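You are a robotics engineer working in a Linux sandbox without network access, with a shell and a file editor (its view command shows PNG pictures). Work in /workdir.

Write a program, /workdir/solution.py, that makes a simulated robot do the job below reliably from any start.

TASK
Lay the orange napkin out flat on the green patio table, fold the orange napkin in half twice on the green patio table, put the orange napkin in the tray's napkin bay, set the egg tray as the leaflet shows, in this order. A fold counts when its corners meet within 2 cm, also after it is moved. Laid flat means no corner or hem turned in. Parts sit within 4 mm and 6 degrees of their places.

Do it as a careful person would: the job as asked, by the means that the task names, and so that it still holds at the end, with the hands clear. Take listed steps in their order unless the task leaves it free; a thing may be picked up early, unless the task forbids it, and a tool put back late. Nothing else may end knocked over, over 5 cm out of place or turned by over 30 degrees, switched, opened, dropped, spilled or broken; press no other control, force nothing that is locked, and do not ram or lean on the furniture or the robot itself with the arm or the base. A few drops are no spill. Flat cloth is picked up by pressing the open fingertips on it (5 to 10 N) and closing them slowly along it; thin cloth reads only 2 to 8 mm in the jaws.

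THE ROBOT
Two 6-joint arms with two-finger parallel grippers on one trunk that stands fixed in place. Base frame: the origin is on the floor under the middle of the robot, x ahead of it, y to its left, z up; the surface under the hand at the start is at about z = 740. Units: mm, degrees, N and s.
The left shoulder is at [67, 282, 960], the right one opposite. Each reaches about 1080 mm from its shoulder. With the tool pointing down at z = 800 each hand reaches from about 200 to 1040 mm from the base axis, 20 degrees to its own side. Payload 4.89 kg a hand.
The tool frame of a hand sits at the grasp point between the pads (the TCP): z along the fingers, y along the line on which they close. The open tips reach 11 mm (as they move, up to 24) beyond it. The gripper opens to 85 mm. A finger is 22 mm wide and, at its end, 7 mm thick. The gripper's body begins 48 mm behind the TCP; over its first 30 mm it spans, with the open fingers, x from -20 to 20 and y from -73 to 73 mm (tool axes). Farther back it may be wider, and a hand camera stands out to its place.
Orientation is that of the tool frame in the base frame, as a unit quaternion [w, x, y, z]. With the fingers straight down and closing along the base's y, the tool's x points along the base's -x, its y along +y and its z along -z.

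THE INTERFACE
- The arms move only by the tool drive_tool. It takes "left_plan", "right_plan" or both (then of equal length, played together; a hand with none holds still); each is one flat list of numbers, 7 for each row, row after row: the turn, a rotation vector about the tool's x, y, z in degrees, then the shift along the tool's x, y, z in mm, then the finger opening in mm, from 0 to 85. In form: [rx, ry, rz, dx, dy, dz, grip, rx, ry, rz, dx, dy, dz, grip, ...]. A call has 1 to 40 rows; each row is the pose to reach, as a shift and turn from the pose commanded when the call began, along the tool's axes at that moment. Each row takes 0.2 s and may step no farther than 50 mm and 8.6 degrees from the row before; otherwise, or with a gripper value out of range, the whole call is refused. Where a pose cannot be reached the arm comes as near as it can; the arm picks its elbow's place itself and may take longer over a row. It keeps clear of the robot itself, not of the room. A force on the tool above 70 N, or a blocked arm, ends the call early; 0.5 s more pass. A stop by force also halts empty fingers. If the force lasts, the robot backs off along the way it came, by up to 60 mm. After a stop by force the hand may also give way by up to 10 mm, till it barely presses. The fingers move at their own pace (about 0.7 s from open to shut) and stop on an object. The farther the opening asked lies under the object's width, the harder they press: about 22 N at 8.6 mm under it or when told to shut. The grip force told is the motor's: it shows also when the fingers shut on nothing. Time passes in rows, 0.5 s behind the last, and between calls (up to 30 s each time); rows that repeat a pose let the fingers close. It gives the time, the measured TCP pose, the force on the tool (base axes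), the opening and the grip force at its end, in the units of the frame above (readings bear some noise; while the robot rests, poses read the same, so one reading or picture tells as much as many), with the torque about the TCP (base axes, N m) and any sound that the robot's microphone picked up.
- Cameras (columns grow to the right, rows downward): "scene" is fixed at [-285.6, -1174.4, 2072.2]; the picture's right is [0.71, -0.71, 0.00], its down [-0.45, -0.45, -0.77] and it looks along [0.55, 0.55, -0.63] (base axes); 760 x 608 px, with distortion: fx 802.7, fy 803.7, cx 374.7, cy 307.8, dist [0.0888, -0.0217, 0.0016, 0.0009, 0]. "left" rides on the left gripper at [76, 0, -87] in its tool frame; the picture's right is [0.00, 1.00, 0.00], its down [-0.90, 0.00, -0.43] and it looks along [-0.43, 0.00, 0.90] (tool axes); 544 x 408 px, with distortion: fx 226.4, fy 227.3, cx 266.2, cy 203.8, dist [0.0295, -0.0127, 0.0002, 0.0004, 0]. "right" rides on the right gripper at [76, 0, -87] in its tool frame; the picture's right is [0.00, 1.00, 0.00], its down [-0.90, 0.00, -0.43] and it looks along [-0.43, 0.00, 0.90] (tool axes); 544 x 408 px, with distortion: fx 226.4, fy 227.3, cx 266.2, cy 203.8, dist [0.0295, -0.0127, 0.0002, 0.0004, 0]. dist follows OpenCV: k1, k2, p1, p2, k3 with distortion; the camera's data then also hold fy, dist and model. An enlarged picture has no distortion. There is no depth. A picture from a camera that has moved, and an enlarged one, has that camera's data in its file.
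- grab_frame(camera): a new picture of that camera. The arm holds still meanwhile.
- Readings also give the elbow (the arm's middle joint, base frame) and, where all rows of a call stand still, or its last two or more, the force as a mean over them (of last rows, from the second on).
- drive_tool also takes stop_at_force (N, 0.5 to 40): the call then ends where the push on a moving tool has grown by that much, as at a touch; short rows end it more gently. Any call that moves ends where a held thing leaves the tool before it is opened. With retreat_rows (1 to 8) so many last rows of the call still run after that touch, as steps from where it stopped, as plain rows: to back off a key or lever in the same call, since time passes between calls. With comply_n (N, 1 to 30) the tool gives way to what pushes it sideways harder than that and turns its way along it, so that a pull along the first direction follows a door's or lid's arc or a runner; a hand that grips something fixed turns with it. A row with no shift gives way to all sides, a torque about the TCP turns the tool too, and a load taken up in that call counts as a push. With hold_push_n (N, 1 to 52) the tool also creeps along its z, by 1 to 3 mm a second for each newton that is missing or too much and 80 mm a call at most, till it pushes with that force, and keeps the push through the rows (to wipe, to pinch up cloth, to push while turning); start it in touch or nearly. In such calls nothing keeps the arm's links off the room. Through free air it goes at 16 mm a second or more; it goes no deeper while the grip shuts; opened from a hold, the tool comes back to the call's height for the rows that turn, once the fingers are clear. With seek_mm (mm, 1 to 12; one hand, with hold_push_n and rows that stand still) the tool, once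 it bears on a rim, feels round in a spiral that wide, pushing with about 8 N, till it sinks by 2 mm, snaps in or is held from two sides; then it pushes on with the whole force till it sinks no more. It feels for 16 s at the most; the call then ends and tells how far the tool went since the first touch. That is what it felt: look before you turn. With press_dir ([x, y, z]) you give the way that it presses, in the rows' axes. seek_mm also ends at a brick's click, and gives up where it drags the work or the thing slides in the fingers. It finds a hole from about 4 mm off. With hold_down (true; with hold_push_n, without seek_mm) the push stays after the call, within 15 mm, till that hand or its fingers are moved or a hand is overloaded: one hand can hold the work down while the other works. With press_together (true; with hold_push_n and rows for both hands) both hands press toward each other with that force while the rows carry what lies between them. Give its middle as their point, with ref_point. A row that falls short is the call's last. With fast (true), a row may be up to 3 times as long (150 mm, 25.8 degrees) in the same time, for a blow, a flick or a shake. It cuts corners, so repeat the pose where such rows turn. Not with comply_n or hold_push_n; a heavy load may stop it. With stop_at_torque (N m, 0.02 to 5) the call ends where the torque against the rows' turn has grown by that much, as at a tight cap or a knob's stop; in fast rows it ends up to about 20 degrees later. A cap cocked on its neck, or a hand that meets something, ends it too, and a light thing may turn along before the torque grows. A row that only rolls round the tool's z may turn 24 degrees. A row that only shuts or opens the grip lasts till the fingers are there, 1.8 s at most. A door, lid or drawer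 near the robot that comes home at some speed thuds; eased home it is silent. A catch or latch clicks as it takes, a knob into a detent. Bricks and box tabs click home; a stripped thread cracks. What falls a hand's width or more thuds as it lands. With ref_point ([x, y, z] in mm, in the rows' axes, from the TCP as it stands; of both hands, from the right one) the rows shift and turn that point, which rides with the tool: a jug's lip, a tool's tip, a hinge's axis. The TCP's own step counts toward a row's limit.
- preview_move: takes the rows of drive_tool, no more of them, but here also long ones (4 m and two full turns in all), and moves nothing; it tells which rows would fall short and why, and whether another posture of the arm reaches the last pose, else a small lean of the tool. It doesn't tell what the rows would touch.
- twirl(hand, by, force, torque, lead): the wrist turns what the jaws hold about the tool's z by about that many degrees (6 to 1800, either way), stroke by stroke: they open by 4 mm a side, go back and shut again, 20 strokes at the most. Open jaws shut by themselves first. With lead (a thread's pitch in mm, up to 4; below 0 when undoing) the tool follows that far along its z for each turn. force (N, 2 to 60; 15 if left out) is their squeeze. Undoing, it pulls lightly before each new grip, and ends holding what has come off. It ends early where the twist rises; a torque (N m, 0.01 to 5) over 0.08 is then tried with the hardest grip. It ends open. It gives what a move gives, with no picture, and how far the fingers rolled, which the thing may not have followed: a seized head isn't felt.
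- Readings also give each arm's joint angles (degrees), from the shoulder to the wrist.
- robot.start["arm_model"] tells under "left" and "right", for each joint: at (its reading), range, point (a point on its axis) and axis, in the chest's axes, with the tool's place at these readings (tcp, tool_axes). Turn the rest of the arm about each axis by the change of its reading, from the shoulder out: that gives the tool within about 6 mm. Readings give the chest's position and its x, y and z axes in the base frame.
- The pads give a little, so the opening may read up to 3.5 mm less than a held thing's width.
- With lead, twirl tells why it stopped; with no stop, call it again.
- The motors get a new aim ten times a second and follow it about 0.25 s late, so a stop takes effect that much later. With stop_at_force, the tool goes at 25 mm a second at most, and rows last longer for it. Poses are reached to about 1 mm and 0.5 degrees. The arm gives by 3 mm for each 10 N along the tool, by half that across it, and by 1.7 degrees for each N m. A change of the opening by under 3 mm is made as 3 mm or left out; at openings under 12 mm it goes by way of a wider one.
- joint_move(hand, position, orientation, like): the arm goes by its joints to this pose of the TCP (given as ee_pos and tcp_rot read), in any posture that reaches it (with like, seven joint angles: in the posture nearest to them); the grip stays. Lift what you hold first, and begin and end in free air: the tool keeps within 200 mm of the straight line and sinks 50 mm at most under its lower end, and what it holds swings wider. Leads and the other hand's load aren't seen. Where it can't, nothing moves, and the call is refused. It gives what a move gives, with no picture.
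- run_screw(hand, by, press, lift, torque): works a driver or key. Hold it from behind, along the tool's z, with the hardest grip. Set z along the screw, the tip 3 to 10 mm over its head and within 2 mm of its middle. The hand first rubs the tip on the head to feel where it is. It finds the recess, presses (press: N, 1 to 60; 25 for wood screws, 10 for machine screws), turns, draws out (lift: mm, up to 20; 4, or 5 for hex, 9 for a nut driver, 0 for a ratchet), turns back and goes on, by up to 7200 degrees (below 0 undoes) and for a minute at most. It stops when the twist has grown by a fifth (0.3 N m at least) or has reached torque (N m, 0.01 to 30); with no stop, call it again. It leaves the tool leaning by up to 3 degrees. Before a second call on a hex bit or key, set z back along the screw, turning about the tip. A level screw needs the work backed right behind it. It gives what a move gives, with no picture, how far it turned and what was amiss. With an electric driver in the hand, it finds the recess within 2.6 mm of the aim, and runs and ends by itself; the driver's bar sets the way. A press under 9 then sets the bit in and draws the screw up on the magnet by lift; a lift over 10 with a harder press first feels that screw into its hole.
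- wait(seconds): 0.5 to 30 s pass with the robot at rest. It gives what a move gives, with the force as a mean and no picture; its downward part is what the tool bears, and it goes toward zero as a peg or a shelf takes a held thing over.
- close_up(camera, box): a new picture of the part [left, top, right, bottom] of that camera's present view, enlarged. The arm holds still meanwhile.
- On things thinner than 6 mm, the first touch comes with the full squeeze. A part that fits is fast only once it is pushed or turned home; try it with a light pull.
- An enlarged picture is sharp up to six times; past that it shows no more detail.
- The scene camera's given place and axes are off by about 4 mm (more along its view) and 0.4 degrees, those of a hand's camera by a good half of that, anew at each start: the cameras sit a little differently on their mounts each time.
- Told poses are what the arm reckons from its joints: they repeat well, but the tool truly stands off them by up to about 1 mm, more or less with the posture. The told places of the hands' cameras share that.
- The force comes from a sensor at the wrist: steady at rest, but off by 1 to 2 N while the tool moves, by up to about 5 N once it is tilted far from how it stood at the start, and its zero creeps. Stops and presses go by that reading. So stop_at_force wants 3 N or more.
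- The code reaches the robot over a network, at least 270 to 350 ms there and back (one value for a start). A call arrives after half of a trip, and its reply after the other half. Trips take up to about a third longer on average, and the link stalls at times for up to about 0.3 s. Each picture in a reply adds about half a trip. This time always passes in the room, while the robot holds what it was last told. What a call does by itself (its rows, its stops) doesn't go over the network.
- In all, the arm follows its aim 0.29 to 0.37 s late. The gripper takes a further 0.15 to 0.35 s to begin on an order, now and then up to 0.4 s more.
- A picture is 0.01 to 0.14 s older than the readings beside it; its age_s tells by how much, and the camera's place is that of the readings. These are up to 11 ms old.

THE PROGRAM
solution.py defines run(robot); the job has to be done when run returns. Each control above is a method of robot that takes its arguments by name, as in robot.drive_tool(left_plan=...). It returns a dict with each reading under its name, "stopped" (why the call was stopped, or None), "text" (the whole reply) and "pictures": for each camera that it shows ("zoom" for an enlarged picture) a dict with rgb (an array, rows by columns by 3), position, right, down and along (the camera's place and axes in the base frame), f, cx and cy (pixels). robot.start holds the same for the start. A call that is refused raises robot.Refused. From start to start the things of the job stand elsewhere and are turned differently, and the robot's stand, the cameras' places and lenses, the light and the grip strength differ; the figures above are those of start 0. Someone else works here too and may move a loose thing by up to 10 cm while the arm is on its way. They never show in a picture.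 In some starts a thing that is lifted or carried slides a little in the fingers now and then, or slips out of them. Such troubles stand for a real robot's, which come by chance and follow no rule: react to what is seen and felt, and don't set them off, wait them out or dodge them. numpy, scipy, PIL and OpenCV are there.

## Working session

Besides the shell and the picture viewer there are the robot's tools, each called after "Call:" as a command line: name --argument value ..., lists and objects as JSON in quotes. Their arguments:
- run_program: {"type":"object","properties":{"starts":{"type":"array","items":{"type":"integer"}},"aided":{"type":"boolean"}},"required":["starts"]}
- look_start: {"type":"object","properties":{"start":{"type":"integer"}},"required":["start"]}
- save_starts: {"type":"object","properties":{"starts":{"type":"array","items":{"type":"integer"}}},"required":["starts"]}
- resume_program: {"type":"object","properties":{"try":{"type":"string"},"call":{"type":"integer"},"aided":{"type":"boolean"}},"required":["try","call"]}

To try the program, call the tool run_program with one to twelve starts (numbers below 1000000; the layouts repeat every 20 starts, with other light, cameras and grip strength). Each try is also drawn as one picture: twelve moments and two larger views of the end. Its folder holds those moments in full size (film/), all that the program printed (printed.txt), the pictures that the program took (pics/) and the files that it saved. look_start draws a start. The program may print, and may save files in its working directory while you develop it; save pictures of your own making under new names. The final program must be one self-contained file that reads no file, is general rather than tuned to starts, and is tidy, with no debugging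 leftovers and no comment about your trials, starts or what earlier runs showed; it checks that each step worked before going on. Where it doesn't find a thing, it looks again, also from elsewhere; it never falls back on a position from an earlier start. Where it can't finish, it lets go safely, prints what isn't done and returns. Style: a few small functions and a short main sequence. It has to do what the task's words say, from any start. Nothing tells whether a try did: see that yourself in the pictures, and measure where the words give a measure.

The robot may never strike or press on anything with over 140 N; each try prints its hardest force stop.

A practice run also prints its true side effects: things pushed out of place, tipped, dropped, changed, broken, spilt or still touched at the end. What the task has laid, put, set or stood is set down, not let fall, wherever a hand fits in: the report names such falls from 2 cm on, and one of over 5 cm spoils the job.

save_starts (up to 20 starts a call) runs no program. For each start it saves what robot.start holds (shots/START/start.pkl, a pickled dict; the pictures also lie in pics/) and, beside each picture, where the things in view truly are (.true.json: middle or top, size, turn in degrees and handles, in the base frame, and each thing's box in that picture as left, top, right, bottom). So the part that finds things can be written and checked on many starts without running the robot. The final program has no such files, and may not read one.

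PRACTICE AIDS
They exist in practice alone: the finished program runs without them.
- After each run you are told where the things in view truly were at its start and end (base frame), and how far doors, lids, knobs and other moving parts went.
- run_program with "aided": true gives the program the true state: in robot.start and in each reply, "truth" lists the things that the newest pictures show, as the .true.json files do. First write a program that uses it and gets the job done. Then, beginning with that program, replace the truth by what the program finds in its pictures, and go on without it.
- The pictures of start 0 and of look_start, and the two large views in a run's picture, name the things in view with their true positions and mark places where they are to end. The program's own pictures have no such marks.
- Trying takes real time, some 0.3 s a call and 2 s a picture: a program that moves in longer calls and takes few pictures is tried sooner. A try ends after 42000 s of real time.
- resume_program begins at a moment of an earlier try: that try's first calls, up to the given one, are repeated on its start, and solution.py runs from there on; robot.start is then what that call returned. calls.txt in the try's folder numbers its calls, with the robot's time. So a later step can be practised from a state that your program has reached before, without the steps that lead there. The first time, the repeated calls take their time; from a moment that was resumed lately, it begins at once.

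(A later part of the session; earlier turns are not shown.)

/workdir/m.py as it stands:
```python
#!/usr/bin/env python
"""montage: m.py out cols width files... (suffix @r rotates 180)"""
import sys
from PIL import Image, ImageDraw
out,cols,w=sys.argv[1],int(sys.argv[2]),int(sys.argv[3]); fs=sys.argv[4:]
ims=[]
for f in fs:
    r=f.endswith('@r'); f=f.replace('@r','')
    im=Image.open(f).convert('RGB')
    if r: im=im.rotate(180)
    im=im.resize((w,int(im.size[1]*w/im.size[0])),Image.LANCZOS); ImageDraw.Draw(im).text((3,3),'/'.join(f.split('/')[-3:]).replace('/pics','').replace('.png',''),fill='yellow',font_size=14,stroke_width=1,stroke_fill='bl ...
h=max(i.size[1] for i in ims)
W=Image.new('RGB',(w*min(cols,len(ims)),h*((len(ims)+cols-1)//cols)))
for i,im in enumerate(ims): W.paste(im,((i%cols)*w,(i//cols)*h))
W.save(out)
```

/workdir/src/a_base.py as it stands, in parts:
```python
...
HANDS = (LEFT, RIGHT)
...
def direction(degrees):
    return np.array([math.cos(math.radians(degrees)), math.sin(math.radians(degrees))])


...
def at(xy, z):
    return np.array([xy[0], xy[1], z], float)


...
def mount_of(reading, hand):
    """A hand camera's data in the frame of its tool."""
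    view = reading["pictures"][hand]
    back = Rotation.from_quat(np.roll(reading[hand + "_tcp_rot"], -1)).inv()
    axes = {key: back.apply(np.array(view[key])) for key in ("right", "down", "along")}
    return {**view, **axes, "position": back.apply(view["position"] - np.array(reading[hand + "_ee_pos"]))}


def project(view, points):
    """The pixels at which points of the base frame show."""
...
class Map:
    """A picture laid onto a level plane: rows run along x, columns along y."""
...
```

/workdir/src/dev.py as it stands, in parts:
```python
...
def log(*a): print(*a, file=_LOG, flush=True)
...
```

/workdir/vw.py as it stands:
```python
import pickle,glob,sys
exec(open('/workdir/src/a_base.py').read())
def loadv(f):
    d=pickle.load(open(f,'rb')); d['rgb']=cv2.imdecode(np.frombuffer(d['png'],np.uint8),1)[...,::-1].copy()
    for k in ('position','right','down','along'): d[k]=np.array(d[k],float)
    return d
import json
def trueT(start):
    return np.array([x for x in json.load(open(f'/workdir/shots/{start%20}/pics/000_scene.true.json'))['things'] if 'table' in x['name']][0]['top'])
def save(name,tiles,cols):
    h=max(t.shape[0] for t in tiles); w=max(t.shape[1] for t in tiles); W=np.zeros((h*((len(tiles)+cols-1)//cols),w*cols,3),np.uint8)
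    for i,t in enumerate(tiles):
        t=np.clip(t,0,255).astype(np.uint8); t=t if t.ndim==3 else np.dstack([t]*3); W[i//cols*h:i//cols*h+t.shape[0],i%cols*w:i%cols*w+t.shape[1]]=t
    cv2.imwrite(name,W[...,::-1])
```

```bash
cd /workdir; cat > t5.py <<'E'
exec(open('vw.py').read())
fs=sorted(glob.glob('runs/006_start0/v00*.pkl'))
for f in fs[:7]:
    d=loadv(f); print(f,d['cam'],d['who'],d['rgb'].shape,np.round(d['position']),np.round(d['along'],2),d['f'])
save('v/a.png',[loadv(f)['rgb'] for f in fs[:6]],2)
d=loadv(fs[1]); 
for t in d['truth']: print(t)
E
python t5.py; cat e3.py | head -40; nproc; free -g
```

```text
runs/006_start0/v002.pkl left ['run', '<module>'] (408, 544, 3) [ 464.  330. 1258.] [ 0.43 -0.   -0.9 ] 226.4
runs/006_start0/v003.pkl right ['run', '<module>'] (408, 544, 3) [ 700. -299. 1260.] [ 0.29 -0.   -0.96] 226.4
runs/006_start0/v004.pkl right ['run', '<module>'] (410, 544, 3) [ 700. -299. 1260.] [ 0.29 -0.   -0.96] 392.9
runs/006_start0/v006.pkl left ['run', '<module>'] (410, 544, 3) [ 584.  358. 1015.] [ 0.29 -0.   -0.96] 463.6
runs/006_start0/v008.pkl left ['see_napkin', 'flatten'] (410, 544, 3) [ 635.   84. 1260.] [ 0.38 -0.05 -0.92] 406.5
{'name': 'orange napkin', 'centre': [758.0, 88.0, 759.0], 'corners': [[822.0, 161.0, 741.0], [687.0, 131.0, 741.0], [662.0, 52.0, 741.0], [841.0, -4.0, 746.0]], 'top_z': 800.0, 'own_corners': [[736.0, 119.0, 741.0], [662.0, 52.0, 741.0], [827.0, 41.0, 743.0], [822.0, 161.0, 741.0]], 'lies_open': 0.24}
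{'name': 'green patio table', 'top': [830.0, 20.0, 740.0], 'size': [1190.0, 710.0], 'yaw': -90.0}
{'name': "tray's napkin bay", 'top': [749.0, 358.0, 746.0], 'size': [206.0, 206.0], 'yaw': -90.0}
{'name': 'egg cup', 'centre': [898.0, -261.0, 762.0], 'size': [46.0, 46.0, 44.0], 'yaw': 42.0, 'tilt': 0, 'foot_top_z': [740.0, 784.0]}
{'name': 'boiled egg', 'centre': [829.0, -152.0, 768.0], 'size': [43.0, 43.0, 56.0], 'yaw': 159.0, 'tilt': 0, 'foot_top_z': [740.0, 796.0]}
{'name': 'egg cup', 'centre': [566.0, -128.0, 762.0], 'size': [46.0, 46.0, 44.0], 'yaw': 35.0, 'tilt': 0, 'foot_top_z': [740.0, 784.0]}
{'name': 'boiled egg', 'centre': [707.0, -256.0, 768.0], 'size': [43.0, 43.0, 56.0], 'yaw': -109.0, 'tilt': 0, 'foot_top_z': [740.0, 796.0]}
{'name': 'salt pot', 'centre': [631.0, -278.0, 767.0], 'size': [30.0, 30.0, 54.0], 'yaw': 36.0, 'tilt': 0, 'foot_top_z': [740.0, 794.0]}
{'name': 'pepper pot', 'centre': [705.0, -164.0, 767.0], 'size': [30.0, 30.0, 54.0], 'yaw': -84.0, 'tilt': 0, 'foot_top_z': [740.0, 794.0]}
{'name': 'honey pot', 'centre': [526.0, -371.0, 762.0], 'size': [44.0, 44.0, 44.0], 'yaw': -28.0, 'tilt': 0, 'foot_top_z': [740.0, 784.0]}
{'name': 'honey pot lid', 'centre': [703.0, -458.0, 756.0], 'size': [46.0, 46.0, 32.0], 'yaw': -135.0, 'tilt': 0, 'foot_top_z': [740.0, 772.0]}
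{'name': 'egg tray', 'centre': [688.0, 358.0, 753.0], 'size': [224.0, 346.0, 26.0], 'yaw': -90.0, 'tilt': 0, 'foot_top_z': [740.0, 766.0]}
def run(robot):
    b=Bot(robot); L,R='left','right'
    T=np.array(truth(robot.start,'green patio table')[0]['top']); nap=truth(robot.start,'orange napkin')[0]; N=np.array(nap['centre'])
    overview(b,T); robot.grab_frame(camera='right')
    C=np.array(nap['own_corners']); d=np.linalg.norm(C[:,:2]-N[:2],axis=1)
    i=max(range(4),key=lambda i:min(d[i],d[(i+1)%4])); j=(i+1)%4
    if C[i,1]<C[j,1]: i,j=j,i
    u=unit((C[i]-N)[:2]); pinch(b,{L:(C[i,:2]-8*u,u)})
    b.go(L,[C[j,0]*.5+C[i,0]*.5,min(C[j,1]+250,T[1]+260),820],down(-90))
    C=corners(b); u=unit((C[j]-C.mean(0))[:2]); pinch(b,{R:(C[j,:2]-8*u,u)})
    C=lay(b,T); overview(b,T)
    log(robot.start['time'],b.last['time'])
2
               total        used        free      shared  buff/cache   available
Mem:               3           0           3           0           0           3
Swap:              0           0           0
```

View /workdir/start0/pics/000_scene.png

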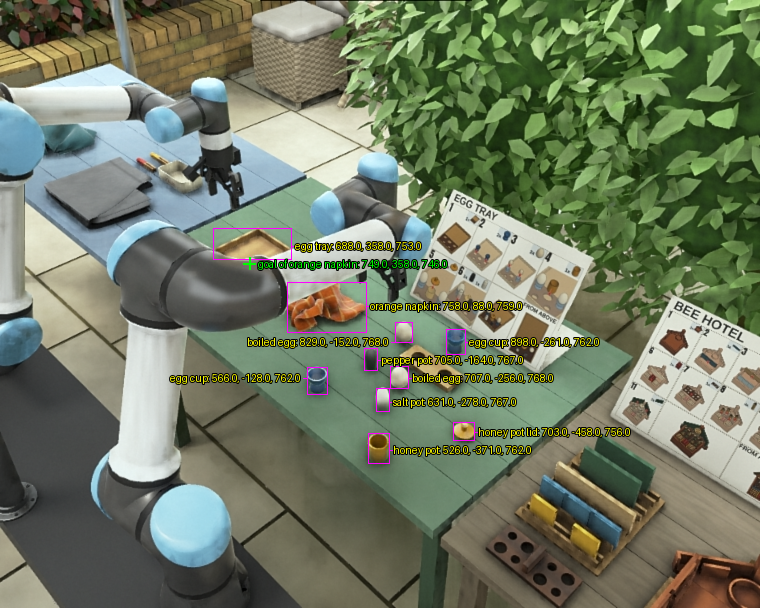

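View /workdir/v/a.png

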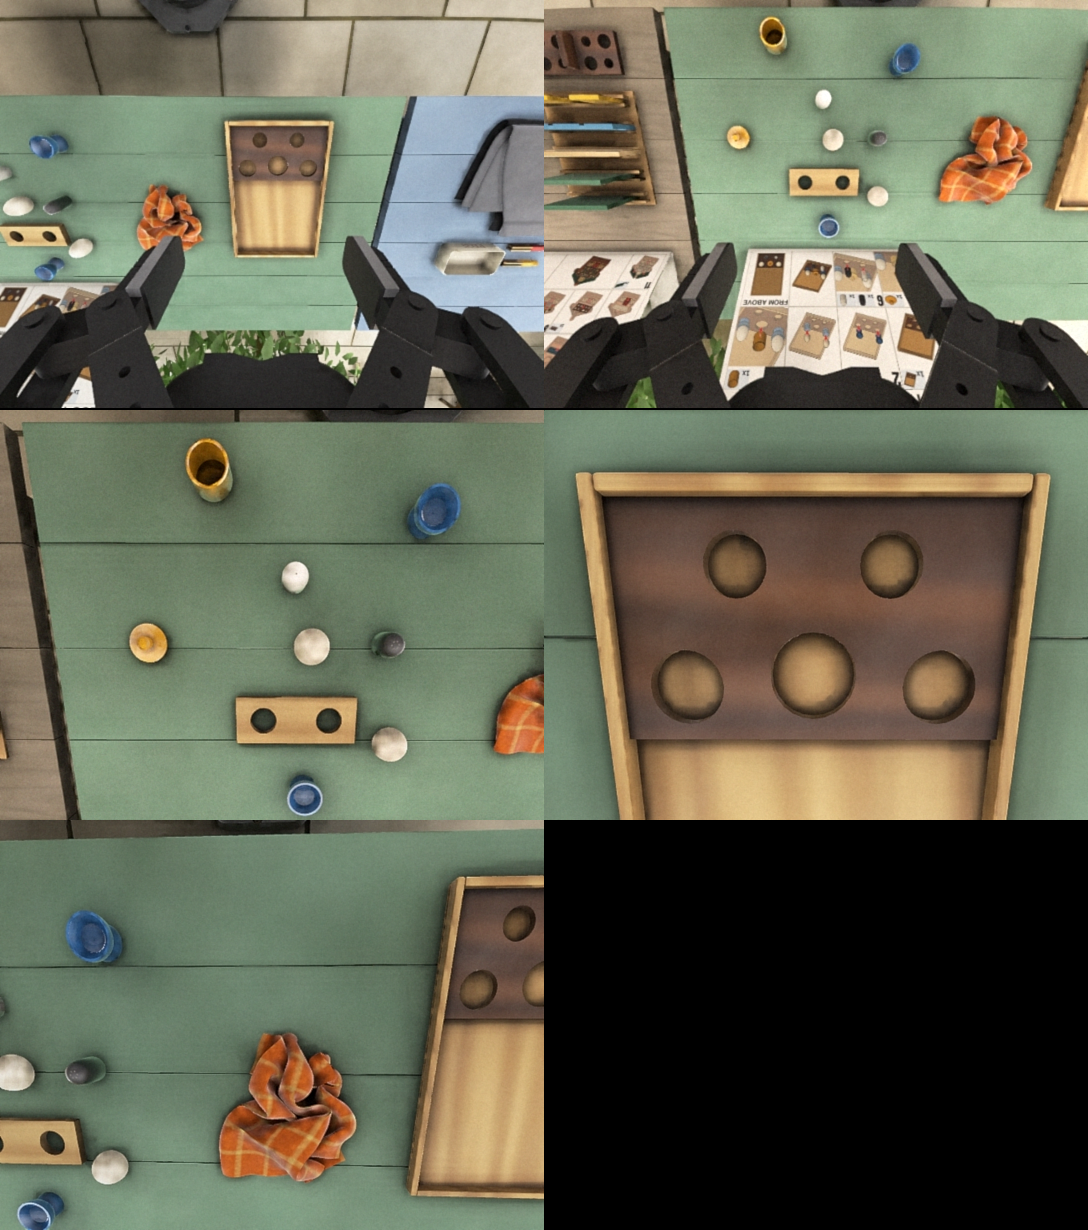

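```bash
cd /workdir; ls v | head -80; ls runs/002_start0/pics runs/003_start0/pics | head -60; ls shots/3 shots/3/pics
```

```text
a.png
hand0.jpg
hand1.jpg
scene0.png
scene1.png
scene2.png
scene3.png
scene4.png
runs/002_start0/pics:
000_left.json
000_left.png
000_right.json
000_right.png
000_scene.json
000_scene.png
002_right.json
002_right.png
003_zoom.json
003_zoom.png
004_left.json
004_left.png
005_zoom.json
005_zoom.png
006_zoom.json
006_zoom.png

runs/003_start0/pics:
000_left.json
000_left.png
000_right.json
000_right.png
000_scene.json
000_scene.png
002_zoom.json
002_zoom.png
003_zoom.json
003_zoom.png
004_zoom.json
004_zoom.png
005_zoom.json
005_zoom.png
013_scene.json
013_scene.png
014_zoom.json
014_zoom.png
shots/3:
pics
start.pkl

shots/3/pics:
000_left.json
000_left.png
000_left.true.json
000_right.json
000_right.png
000_right.true.json
000_scene.json
000_scene.png
000_scene.true.json
```

```bash
cd /workdir; ./m.py v/a.png 3 500 runs/003_start0/pics/00{2,3,4,5}_zoom.png@r runs/002_start0/pics/00{3,5}_zoom.png@r; python - <<'E'
import pickle,json
for s in (0,):
    st=pickle.load(open(f'/workdir/shots/{s}/start.pkl','rb'))
    print(st.keys())
    print({k:v for k,v in st['pictures']['left'].items() if k!='rgb'})
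E
```

```text
dict_keys(['stopped', 'text', 'time', 'left_ee_pos', 'left_tcp_rot', 'left_contact_force', 'left_moment', 'left_width', 'left_grasp_force', 'left_joint angles', 'left_elbow', 'right_ee_pos', 'right_tcp_rot', 'right_contact_force', 'right_moment', 'right_width', 'right_grasp_force', 'right_joint angles', 'right_elbow', 'chest position', 'chest axes', 'pictures', 'arm_model'])
{'position': array([ 585.7,  318.4, 1104.5]), 'right': array([ 2.e-04,  1.e+00, -1.e-03]), 'down': array([9.026e-01, 2.000e-04, 4.303e-01]), 'along': array([ 4.303e-01, -9.000e-04, -9.026e-01]), 'f': 226.4, 'cx': 266.2, 'cy': 203.8, 'fy': 227.3, 'dist': array([ 0.0295, -0.0127,  0.0002,  0.0004,  0.    ]), 'model': 'radial', 'age_s': 0.015}
```

View /workdir/v/a.png

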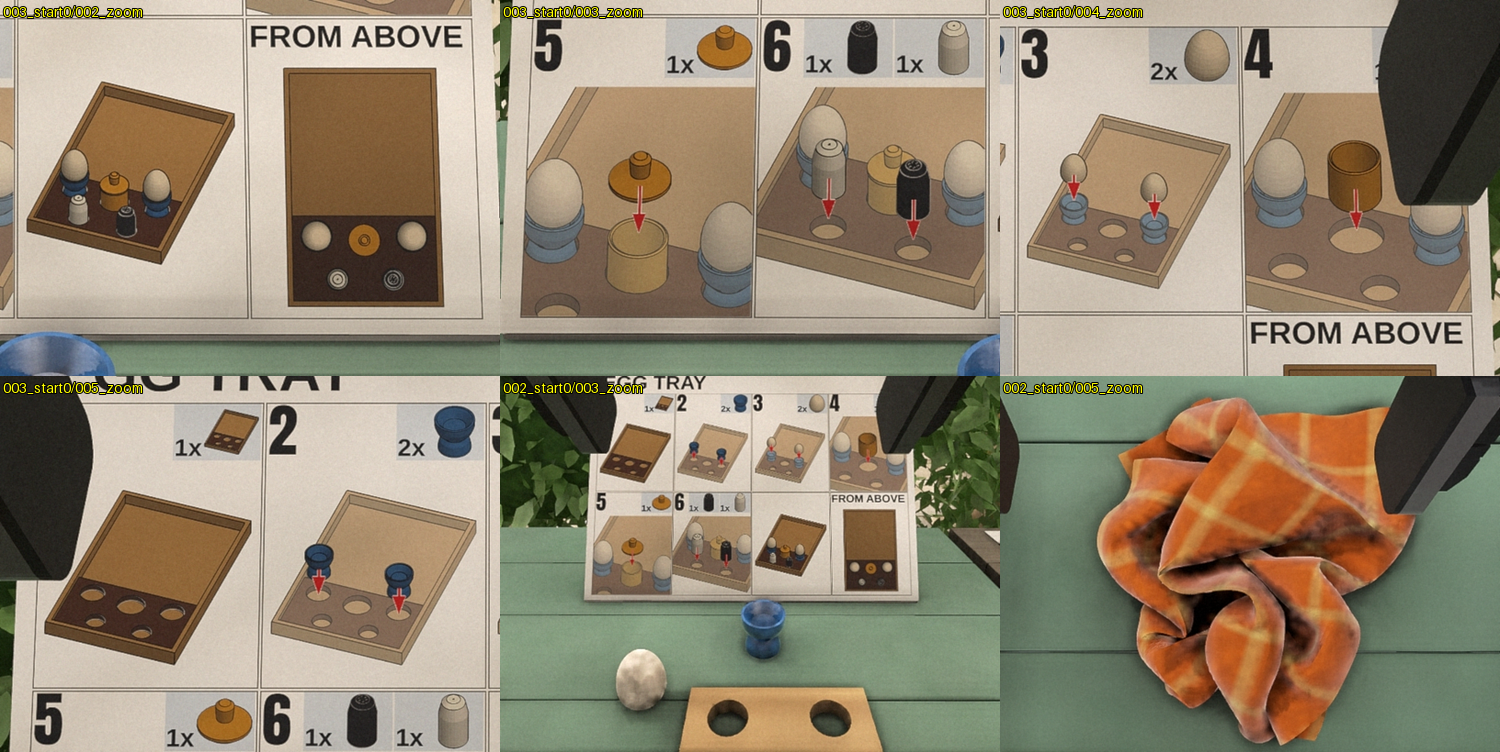

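```bash
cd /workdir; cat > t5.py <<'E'
exec(open('vw.py').read())
def sample(view,pts):
    px=project(view,pts).astype(np.float32)
    return cv2.remap(view['rgb'],px,None,cv2.INTER_LINEAR).astype(np.float32)
tiles=[]
for s in (0,6,10,11,13,19):
    T=trueT(s); c=T[:2]+[-142,338]
    for n in (2,6):
        d=loadv(f'runs/006_start{s}/v00{n}.pkl')
        tr=[t for t in d['truth'] if t['name']=='egg tray']
        m=Map(d,c+[-190,-125],c+[10,125],z=756,cell=0.5)
        if s in (0,6,10): tiles.append(m.rgb)
        if n==6:
            g=cv2.GaussianBlur(m.rgb.mean(2),(0,0),1)
            out=[]
            for hx,hy,r in ((-126,40,17),(-126,-40,17),(-72,68,20),(-72,0,24),(-72,-68,20)):
                p=c+[hx,hy]
                for it in range(3):
                    a=np.linspace(0,2*np.pi,72,endpoint=False); n_=np.stack([np.cos(a),np.sin(a)],-1); rr=np.arange(r-5,r+5,0.25)
                    pts=p+n_[:,None]*rr[None,:,None]
                    v=sample(d,np.dstack([pts,np.full(pts.shape[:2],756)])).mean(2)
                    v=cv2.GaussianBlur(v,(0,0),1.5); k=v[:,4:-4].argmin(1)+4
                    e=rr[k]
                    A=np.c_[n_,np.ones(72)]; sol=least_squares(lambda q:A@q-e,[0,0,r],loss='soft_l1',f_scale=0.4).x
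                    p=p+sol[:2]; r=sol[2]
                out.append((*np.round(p-c,1).tolist(),round(float(r),1)))
            print(s,tr[0]['centre'] if tr else None,np.round(d['position']-at(c,0)),out)
save('v/a.png',tiles,2)
E
python t5.py; python - <<'E'
import json
for s in range(20):
    th=json.load(open(f'/workdir/shots/{s}/pics/000_scene.true.json'))['things']
    print(s,[(t['name'],t['centre'],t['tilt'],t['yaw'],t['foot_top_z']) for t in th if t.get('tilt',0)>0], [ (t['yaw']) for t in th if t['name']=='egg tray'])
E
```

```text
0 [688.0, 358.0, 753.0] [-104.    0. 1015.] [(-123.0, 40.1, 22.9), (-125.6, -37.9, 22.9), (-74.9, 66.1, 17.9), (-81.1, -1.9, 21.4), (-75.1, -69.8, 17.7)]
6 [738.0, 258.0, 753.0] [-103.   -0. 1015.] [(-124.7, 39.2, 24.7), (-127.2, -40.4, 22.8), (-75.8, 67.4, 18.4), (-82.3, -2.0, 21.8), (-76.1, -71.2, 18.2)]
10 [688.0, 458.0, 753.0] [-104.    0. 1014.] [(-122.1, 38.5, 24.2), (-121.5, -41.7, 23.2), (-71.8, 69.3, 18.7), (-77.8, 1.0, 22.3), (-71.7, -67.8, 18.6)]
11 [538.0, 408.0, 753.0] [-103.    0. 1015.] [(-129.3, 40.5, 14.5), (-129.6, -39.2, 14.4), (-67.0, 69.5, 18.2), (-73.8, 0.4, 21.8), (-67.9, -68.5, 18.1)]
13 [588.0, 258.0, 753.0] [-104.    0. 1015.] [(-121.7, 37.7, 23.5), (-123.1, -40.9, 21.4), (-72.3, 68.4, 18.5), (-78.9, 0.2, 21.5), (-72.7, -67.8, 17.8)]
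19 [588.0, 308.0, 753.0] [-103.    0. 1015.] [(-122.5, 39.3, 20.3), (-120.7, -40.5, 21.8), (-70.5, 68.8, 18.2), (-77.0, 0.5, 21.5), (-70.8, -67.3, 17.8)]
0 [] [-90.0]
1 [] [-90.0]
2 [] [-90.0]
3 [] [-90.0]
4 [] [-90.0]
5 [] [-90.0]
6 [] [-90.0]
7 [('boiled egg', [645.0, -96.0, 760.0], 105, -86.0, [727.0, 792.0])] [-90.0]
8 [] [-90.0]
9 [] [-90.0]
10 [] [-90.0]
11 [] [-90.0]
12 [] [-90.0]
13 [] [-90.0]
14 [] [-90.0]
15 [] [-90.0]
16 [] [-90.0]
17 [] [-90.0]
18 [] [-90.0]
19 [] [-90.0]
```

View /workdir/v/a.png

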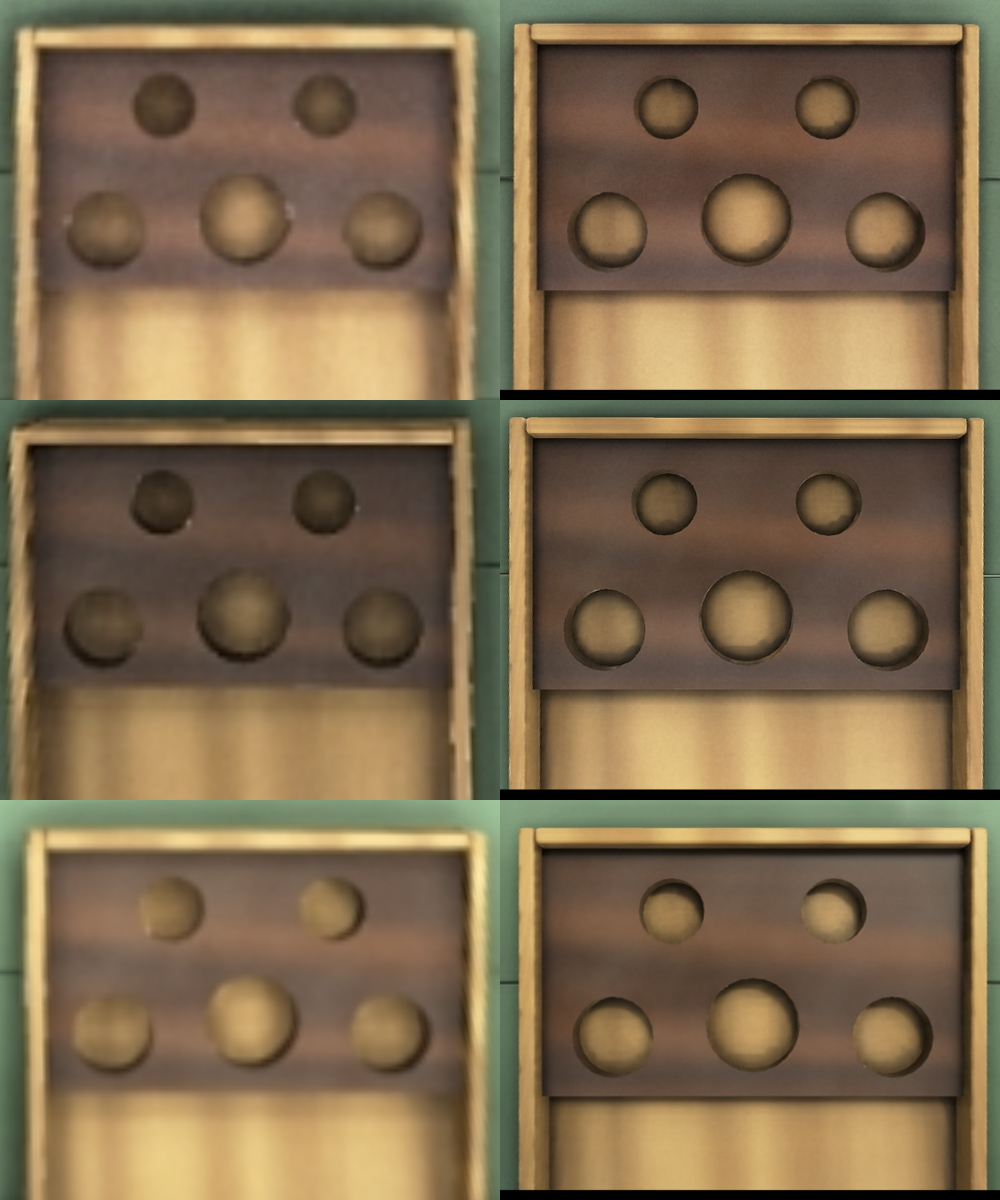

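```bash
cd /workdir; cat > t5.py <<'E'
exec(open('vw.py').read())
tiles=[]
for s in range(20):
    st=pickle.load(open(f'shots/{s}/start.pkl','rb'))
    for h in HANDS:
        m=mount_of(st,h)
        if s<6: print(s,h,np.round(m['position'],2),np.round(m['along'],4),m['f'],m['cx'],m['cy'],m['rgb'].shape,st[h+'_width'])
        if s in (0,1,2,3) :
            big=cv2.resize(m['rgb'],None,fx=4,fy=4,interpolation=cv2.INTER_CUBIC)
            for sy in (-1,1):
                for p in [(x,sy*y,z) for x in (-11,11) for y in (42.5,49.5) for z in (11.5,-20)]:
                    u=project(m,np.array(p,float)); cv2.circle(big,tuple(int(v) for v in (u+.5)*4),2,(255,0,0),-1)
            tiles.append(np.hstack([big[4*220:4*320,4*125:4*205],big[4*220:4*320,4*330:4*410]]))
save('v/a.png',tiles,2)
E
python t5.py
```

```text
0 left [ 75.7   0.  -88.1] [-4.303e-01 -9.000e-04  9.026e-01] 226.4 266.2 203.8 (408, 544, 3) 85.1
0 right [ 75.8   0.4 -87.1] [-4.303e-01 -3.000e-04  9.027e-01] 226.4 266.2 203.8 (408, 544, 3) 85.1
1 left [ 75.2  -0.3 -88. ] [-4.313e-01 -3.000e-04  9.022e-01] 226.4 266.2 203.8 (408, 544, 3) 85.3
1 right [ 76.   -0.8 -87.2] [-0.4312  0.      0.9022] 226.4 266.2 203.8 (408, 544, 3) 85.3
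2 left [ 75.9   0.3 -87.9] [-0.4298  0.      0.9029] 226.4 266.2 203.8 (408, 544, 3) 85.3
2 right [ 75.3   0.3 -87.2] [-4.295e-01  9.000e-04  9.031e-01] 226.4 266.2 203.8 (408, 544, 3) 85.3
3 left [ 75.7  -0.3 -87.9] [-4.291e-01 -6.000e-04  9.032e-01] 226.4 266.2 203.8 (408, 544, 3) 85.1
3 right [ 7.61e+01 -5.00e-02 -8.71e+01] [-4.299e-01  3.000e-04  9.029e-01] 226.4 266.2 203.8 (408, 544, 3) 85.1
4 left [ 76.1  -0.3 -88.3] [-4.291e-01  7.000e-04  9.033e-01] 226.4 266.2 203.8 (408, 544, 3) 85.0
4 right [ 75.6   0.7 -87.3] [-0.4296  0.001   0.903 ] 226.4 266.2 203.8 (408, 544, 3) 85.0
5 left [ 75.7  -0.4 -88.1] [-4.309e-01 -8.000e-04  9.024e-01] 226.4 266.2 203.8 (408, 544, 3) 85.3
5 right [ 76.    0.  -87.2] [-4.306e-01 -9.000e-04  9.025e-01] 226.4 266.2 203.8 (408, 544, 3) 85.3
```

View /workdir/v/a.png

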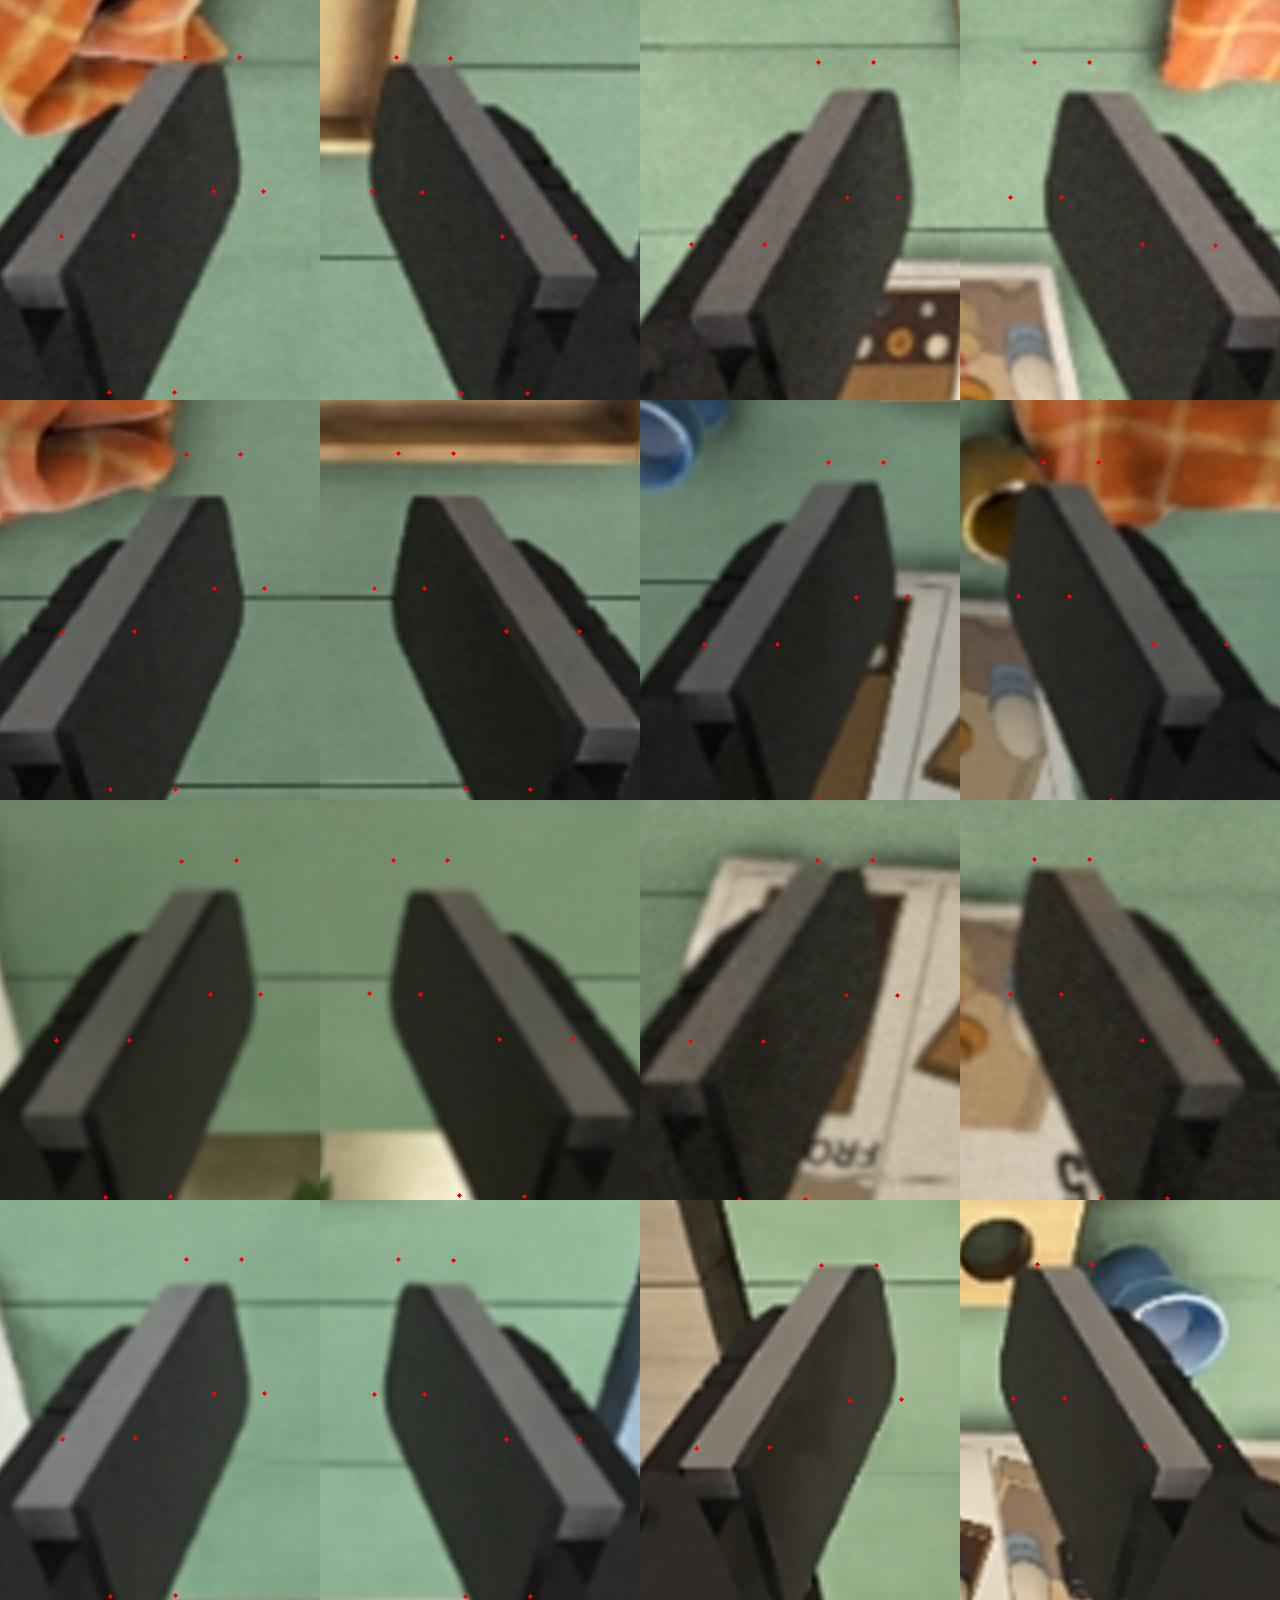

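```bash
cd /workdir; cat > t5.py <<'E'
exec(open('vw.py').read())
tiles=[]
names=['egg cup','egg cup','boiled egg','boiled egg','salt pot','pepper pot','honey pot','honey pot lid']
for s in (0,6,10,11,13,19):
    d=loadv(f'runs/006_start{s}/v004.pkl')
    th=sorted([t for t in d['truth'] if t['name'] in names],key=lambda t:names.index(t['name']))
    for k in range(8):
        if k<len(th):
            u=project(d,np.array(th[k]['centre']))
            c=cv2.getRectSubPix(d['rgb'],(80,80),tuple(map(float,u)))
            tiles.append(cv2.resize(c,None,fx=2.4,fy=2.4,interpolation=cv2.INTER_CUBIC))
        else: tiles.append(np.zeros((10,10,3)))
save('v/a.png',tiles,8)
E
python t5.py
```

```text
(no output)
```

View /workdir/v/a.png

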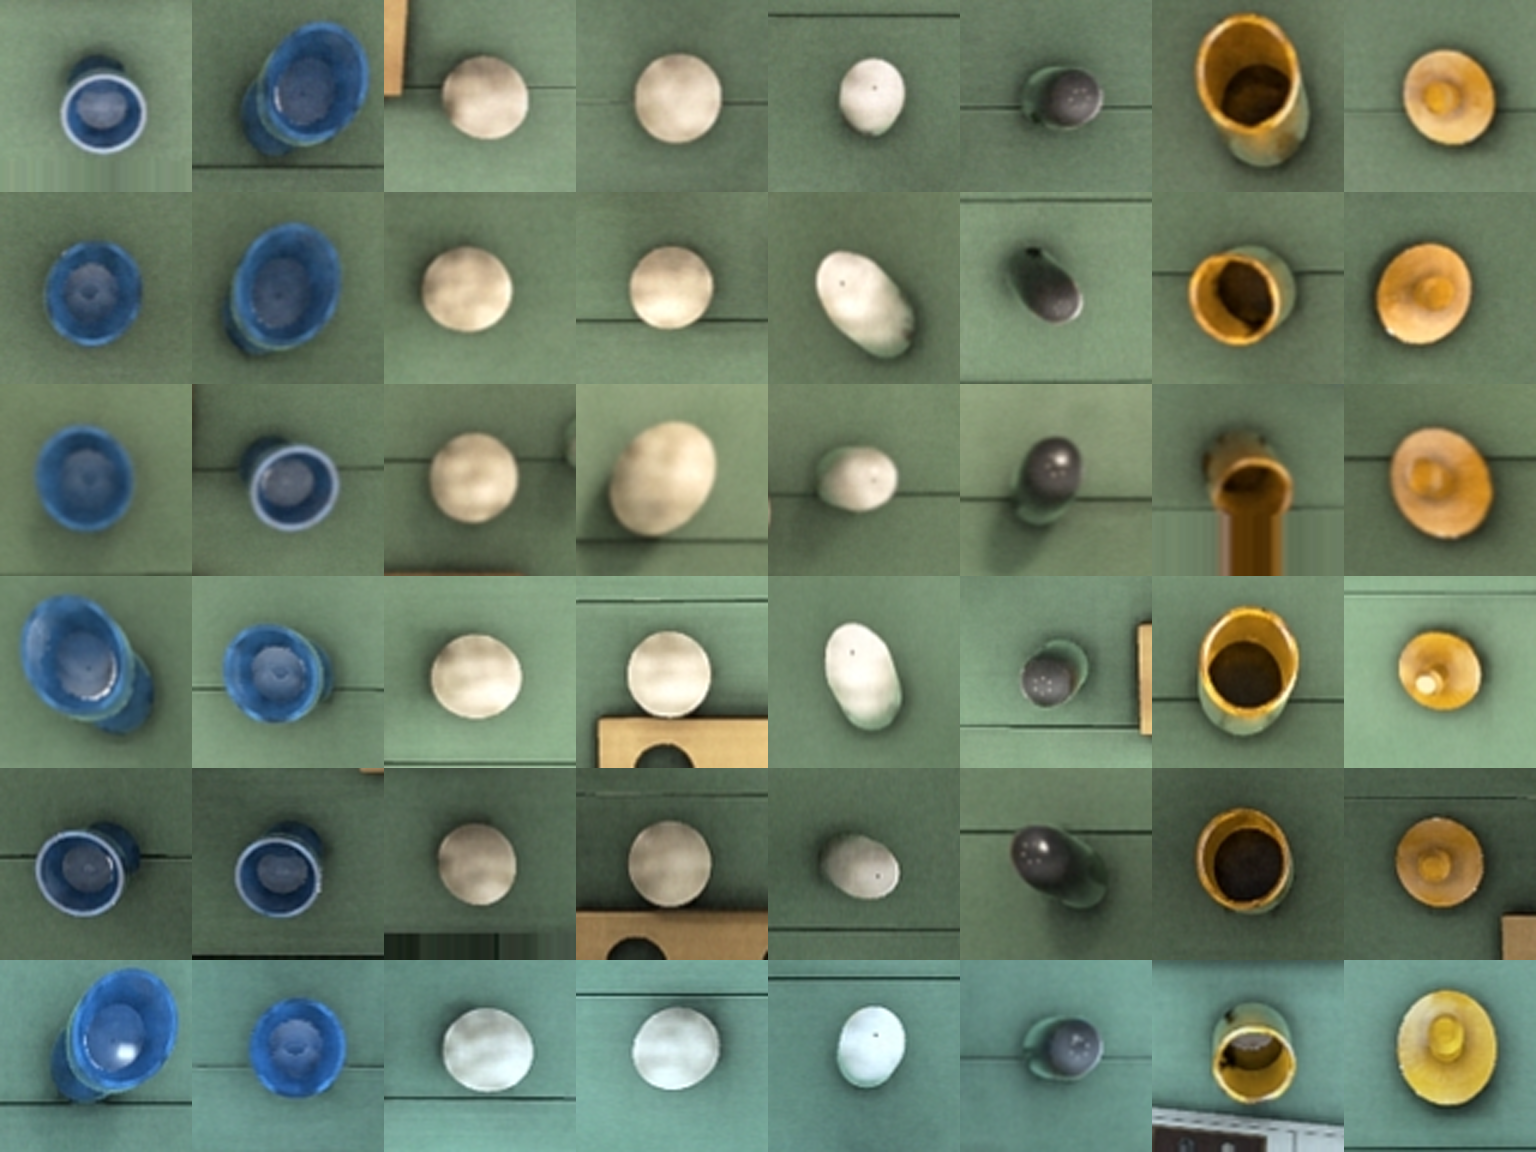

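```bash
cd /workdir; grep -E "^#" runs/015_start19/log.txt | awk '{print $1,$2,$3,$4}' | head -30 | tr '\n' ';'; cat > t5.py <<'E'
exec(open('vw.py').read())
import collections
def shades(rgb):
    logs=np.log(cv2.GaussianBlur(rgb.astype(np.float32),(0,0),0.7)+4)
    red,blue=logs[...,0]-logs[...,1],logs[...,2]-logs[...,1]
    table=(red<-0.08)&(blue<0.05)&(logs[...,1]>3.8)
    return [c-np.median(c[table]) for c in (red,blue,logs[...,1])],[np.median(c[table]) for c in (red,blue,logs[...,1])],table.mean()
S=collections.defaultdict(list)
for s in range(20):
    st=pickle.load(open(f'shots/{s}/start.pkl','rb'))
    for h in HANDS:
        d=st['pictures'][h]; th=json.load(open(f'shots/{s}/pics/000_{h}.true.json'))['things']
        (a,b,l),med,fr=shades(d['rgb']); S['tablemed'].append(med)
        for t in th:
            if t['name'] in ('green patio table',) or t.get('tilt',0): continue
            c=np.array(t.get('centre',t.get('top')),float)
            r,z={'egg cup':(20,784),'boiled egg':(12,785),'salt pot':(7,792),'pepper pot':(7,792),'honey pot':(20.5,784),'honey pot lid':(16,754),'orange napkin':(20,760),'egg tray':(0,0),"tray's napkin bay":(40,746)}[t['name']]
            if t['name']=='egg tray': c=c+[-105,0,0]; r,z=3,756
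            pts=np.array([at(c[:2]+r*direction(k),z) for k in range(0,360,20)]); u=np.round(project(d,pts)).astype(int)
            if u[:,1].max()>225 or u.min()<0 or u[:,0].max()>540: continue
            S[t['name']].append([np.median(x[u[:,1],u[:,0]]) for x in (a,b,l)])
for k,v in S.items():
    v=np.array(v); print(k,len(v),'min',np.round(v.min(0),2),'med',np.round(np.median(v,0),2),'max',np.round(v.max(0),2))
E
python t5.py
```

```text
#1 __init__ grab_frame [[401,;#2 __init__ grab_frame [[401,;#3 __init__ grab_frame [[401,;#4 run t=157.0 r=14;#5 run t=159.5 r=19;#6 run t=164.4 r=31;#7 run t=166.8 r=37;#8 lift t=168.2 r=41;#9 see_napkin t=172.5 r=50;#10 see_napkin close_up [[401,;#11 second_fold t=176.9 r=56;#12 pinch t=181.6 r=63;#13 pinch t=183.7 r=73;#14 pinch t=186.5 r=100;#15 tipshot close_up [[410,;#16 second_fold t=189.1 r=124;#17 pinch t=192.6 r=156;#18 pinch t=194.6 r=177;#19 pinch t=197.5 r=209;#20 tipshot close_up [[403,;#21 turn_over t=203.8 r=262;#22 DEBUG grab_frame [[408,;#23 slip_off t=206.2 r=290;#24 slip_off t=207.4 r=295;#25 run t=209.3 r=299;#26 run t=213.7 r=308;#27 see_napkin t=215.7 r=312;#28 see_napkin close_up [[383,;#29 see_napkin t=219.6 r=319;#30 see_napkin close_up [[383,;Traceback (most recent call last):
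  File "/workdir/t5.py", line 17, in <module>
    r,z={'egg cup':(20,784),'boiled egg':(12,785),'salt pot':(7,792),'pepper pot':(7,792),'honey pot':(20.5,784),'honey pot lid':(16,754),'orange napkin':(20,760),'egg tray':(0,0),"tray's napkin bay":(40,746)}[t['name']]
        ~~~~~~~~~~~~~~~~~~~~~~~~~~~~~~~~~~~~~~~~~~~~~~~~~~~~~~~~~~~~~~~~~~~~~~~~~~~~~~~~~~~~~~~~~~~~~~~~~~~~~~~~~~~~~~~~~~~~~~~~~~~~~~~~~~~~~~~~~~~~~~~~~~~~~~~~~~~~~~~~~~~~~~~~~~~~~~~~~~~~~~~~~~~~~~~~~~~~~~~~~^^^^^^^^^^^
KeyError: 'leaflet'
```

```bash
cd /workdir; sed -i "s/if t\['name'\] in ('green patio table',)/if t['name'] in ('green patio table','leaflet')/" t5.py; python t5.py; cat kin.py
```

```text
import pickle, sys
exec(open('/workdir/src/a_base.py').read())
AM=pickle.load(open('/workdir/shots/0/start.pkl','rb'))['arm_model']
J=[0,1,3,4,5,6]
def fk(hand,q):
    m=AM[hand]; R=np.eye(3); t=np.zeros(3); pts=[]; axs=[]
    for k,j in enumerate(J):
        p=np.array(m['point'][j])+[0,0,960]; a=unit(m['axis'][j])
        pts.append(R@p+t); axs.append(R@a)
        r=Rotation.from_rotvec(a*math.radians(q[k]-m['at'][j])).as_matrix()
        t=R@(p-r@p)+t; R=R@r
    return R@(np.array(m['tcp'])+[0,0,960])+t, R@np.array(m['tool_axes']).T, pts, axs
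def ik(hand,pos,rot,q=None):
    q=np.array([AM[hand]['at'][j] for j in J]) if q is None else np.array(q)
    G=rot.as_matrix()
    for _ in range(60):
        p,R,pts,axs=fk(hand,q)
        e=np.r_[pos-p,300*Rotation.from_matrix(G@R.T).as_rotvec()]
        if np.linalg.norm(e)<0.3: break
        Jm=np.array([np.r_[np.cross(a,p-c),300*a] for a,c in zip(axs,pts)]).T
        d=np.degrees(np.linalg.solve(Jm.T@Jm+25*np.eye(6),Jm.T@e)); q=q+d*min(1,15/np.abs(d).max())
        q=np.clip(q,[AM[hand]['range'][j][0] for j in J],[AM[hand]['range'][j][1] for j in J])
    return q,np.linalg.norm(e)
def capsules(hand,q):
    p,R,pts,axs=fk(hand,q); inw=unit(pts[4]-pts[3]); x,y,z=R.T
    f=unit(pts[5]-pts[4])
    return [(pts[1],pts[2]+131*inw,56),(pts[2],pts[2]+131*inw,62),(pts[2],pts[3],45),(pts[3]-20*inw,pts[4],42),(pts[4]-20*f,pts[5],42),(pts[5]-20*z,p-115*z,42),
            (p-70*z-42*y,p-70*z+42*y,24),(p-50*z,p+12*z,13),(p-100*z+76*x,p-100*z+30*x,30)]
def clearance(ql,qr):
    def samp(c): return np.array([[*(a+s*(b-a)),r] for a,b,r in c for s in np.linspace(0,1,12)])
    A,B=samp(capsules(LEFT,ql)),samp(capsules(RIGHT,qr))
    D=np.linalg.norm(A[:,None,:3]-B[None,:,:3],axis=2)-A[:,None,3]-B[None,:,3]
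    i,j=np.unravel_index(D.argmin(),D.shape); return D.min(),i//12,j//12
TS=[(830,20),(730,-80),(680,120),(780,20),(830,70),(880,-80),(780,120),(830,120),(680,70),(780,-30),(730,70),(730,-30),(880,120),(680,-80)]Traceback (most recent call last):
  File "/workdir/t5.py", line 17, in <module>
    r,z={'egg cup':(20,784),'boiled egg':(12,785),'salt pot':(7,792),'pepper pot':(7,792),'honey pot':(20.5,784),'honey pot lid':(16,754),'orange napkin':(20,760),'egg tray':(0,0),"tray's napkin bay":(40,746)}[t['name']]
        ~~~~~~~~~~~~~~~~~~~~~~~~~~~~~~~~~~~~~~~~~~~~~~~~~~~~~~~~~~~~~~~~~~~~~~~~~~~~~~~~~~~~~~~~~~~~~~~~~~~~~~~~~~~~~~~~~~~~~~~~~~~~~~~~~~~~~~~~~~~~~~~~~~~~~~~~~~~~~~~~~~~~~~~~~~~~~~~~~~~~~~~~~~~~~~~~~~~~~~~~~^^^^^^^^^^^
KeyError: 'divider board'
```

```bash
cd /workdir; sed -i "s/if t\['name'\] in ('green patio table','leaflet')/if t['name'] not in ('egg cup','boiled egg','salt pot','pepper pot','honey pot','honey pot lid','orange napkin','egg tray',\"tray's napkin bay\")/" t5.py; python t5.py
```

```text
tablemed 40 min [-0.31 -0.29  4.81] med [-0.18 -0.21  5.05] max [-0.12 -0.07  5.28]
orange napkin 25 min [ 0.64 -0.68 -0.87] med [ 0.72 -0.37 -0.46] max [ 0.89 -0.2  -0.28]
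tray's napkin bay 13 min [ 0.32 -0.22  0.15] med [ 0.34 -0.17  0.2 ] max [ 0.42 -0.14  0.26]
egg tray 17 min [ 0.35 -0.02 -0.71] med [ 0.41  0.04 -0.52] max [ 0.45  0.07 -0.1 ]
egg cup 28 min [-0.36  0.33 -0.43] med [-0.2   0.45 -0.27] max [0.04 0.54 0.1 ]
boiled egg 30 min [0.16 0.08 0.24] med [0.22 0.12 0.34] max [0.24 0.2  0.49]
salt pot 18 min [0.08 0.07 0.16] med [0.19 0.17 0.39] max [0.24 0.23 0.64]
pepper pot 14 min [ 0.18  0.14 -0.57] med [ 0.19  0.16 -0.42] max [ 0.2   0.18 -0.32]
honey pot 13 min [ 0.25 -0.54 -0.18] med [ 0.32 -0.37  0.01] max [ 0.43 -0.25  0.09]
honey pot lid 17 min [ 0.32 -0.68  0.05] med [ 0.39 -0.44  0.11] max [ 0.47 -0.26  0.27]
```

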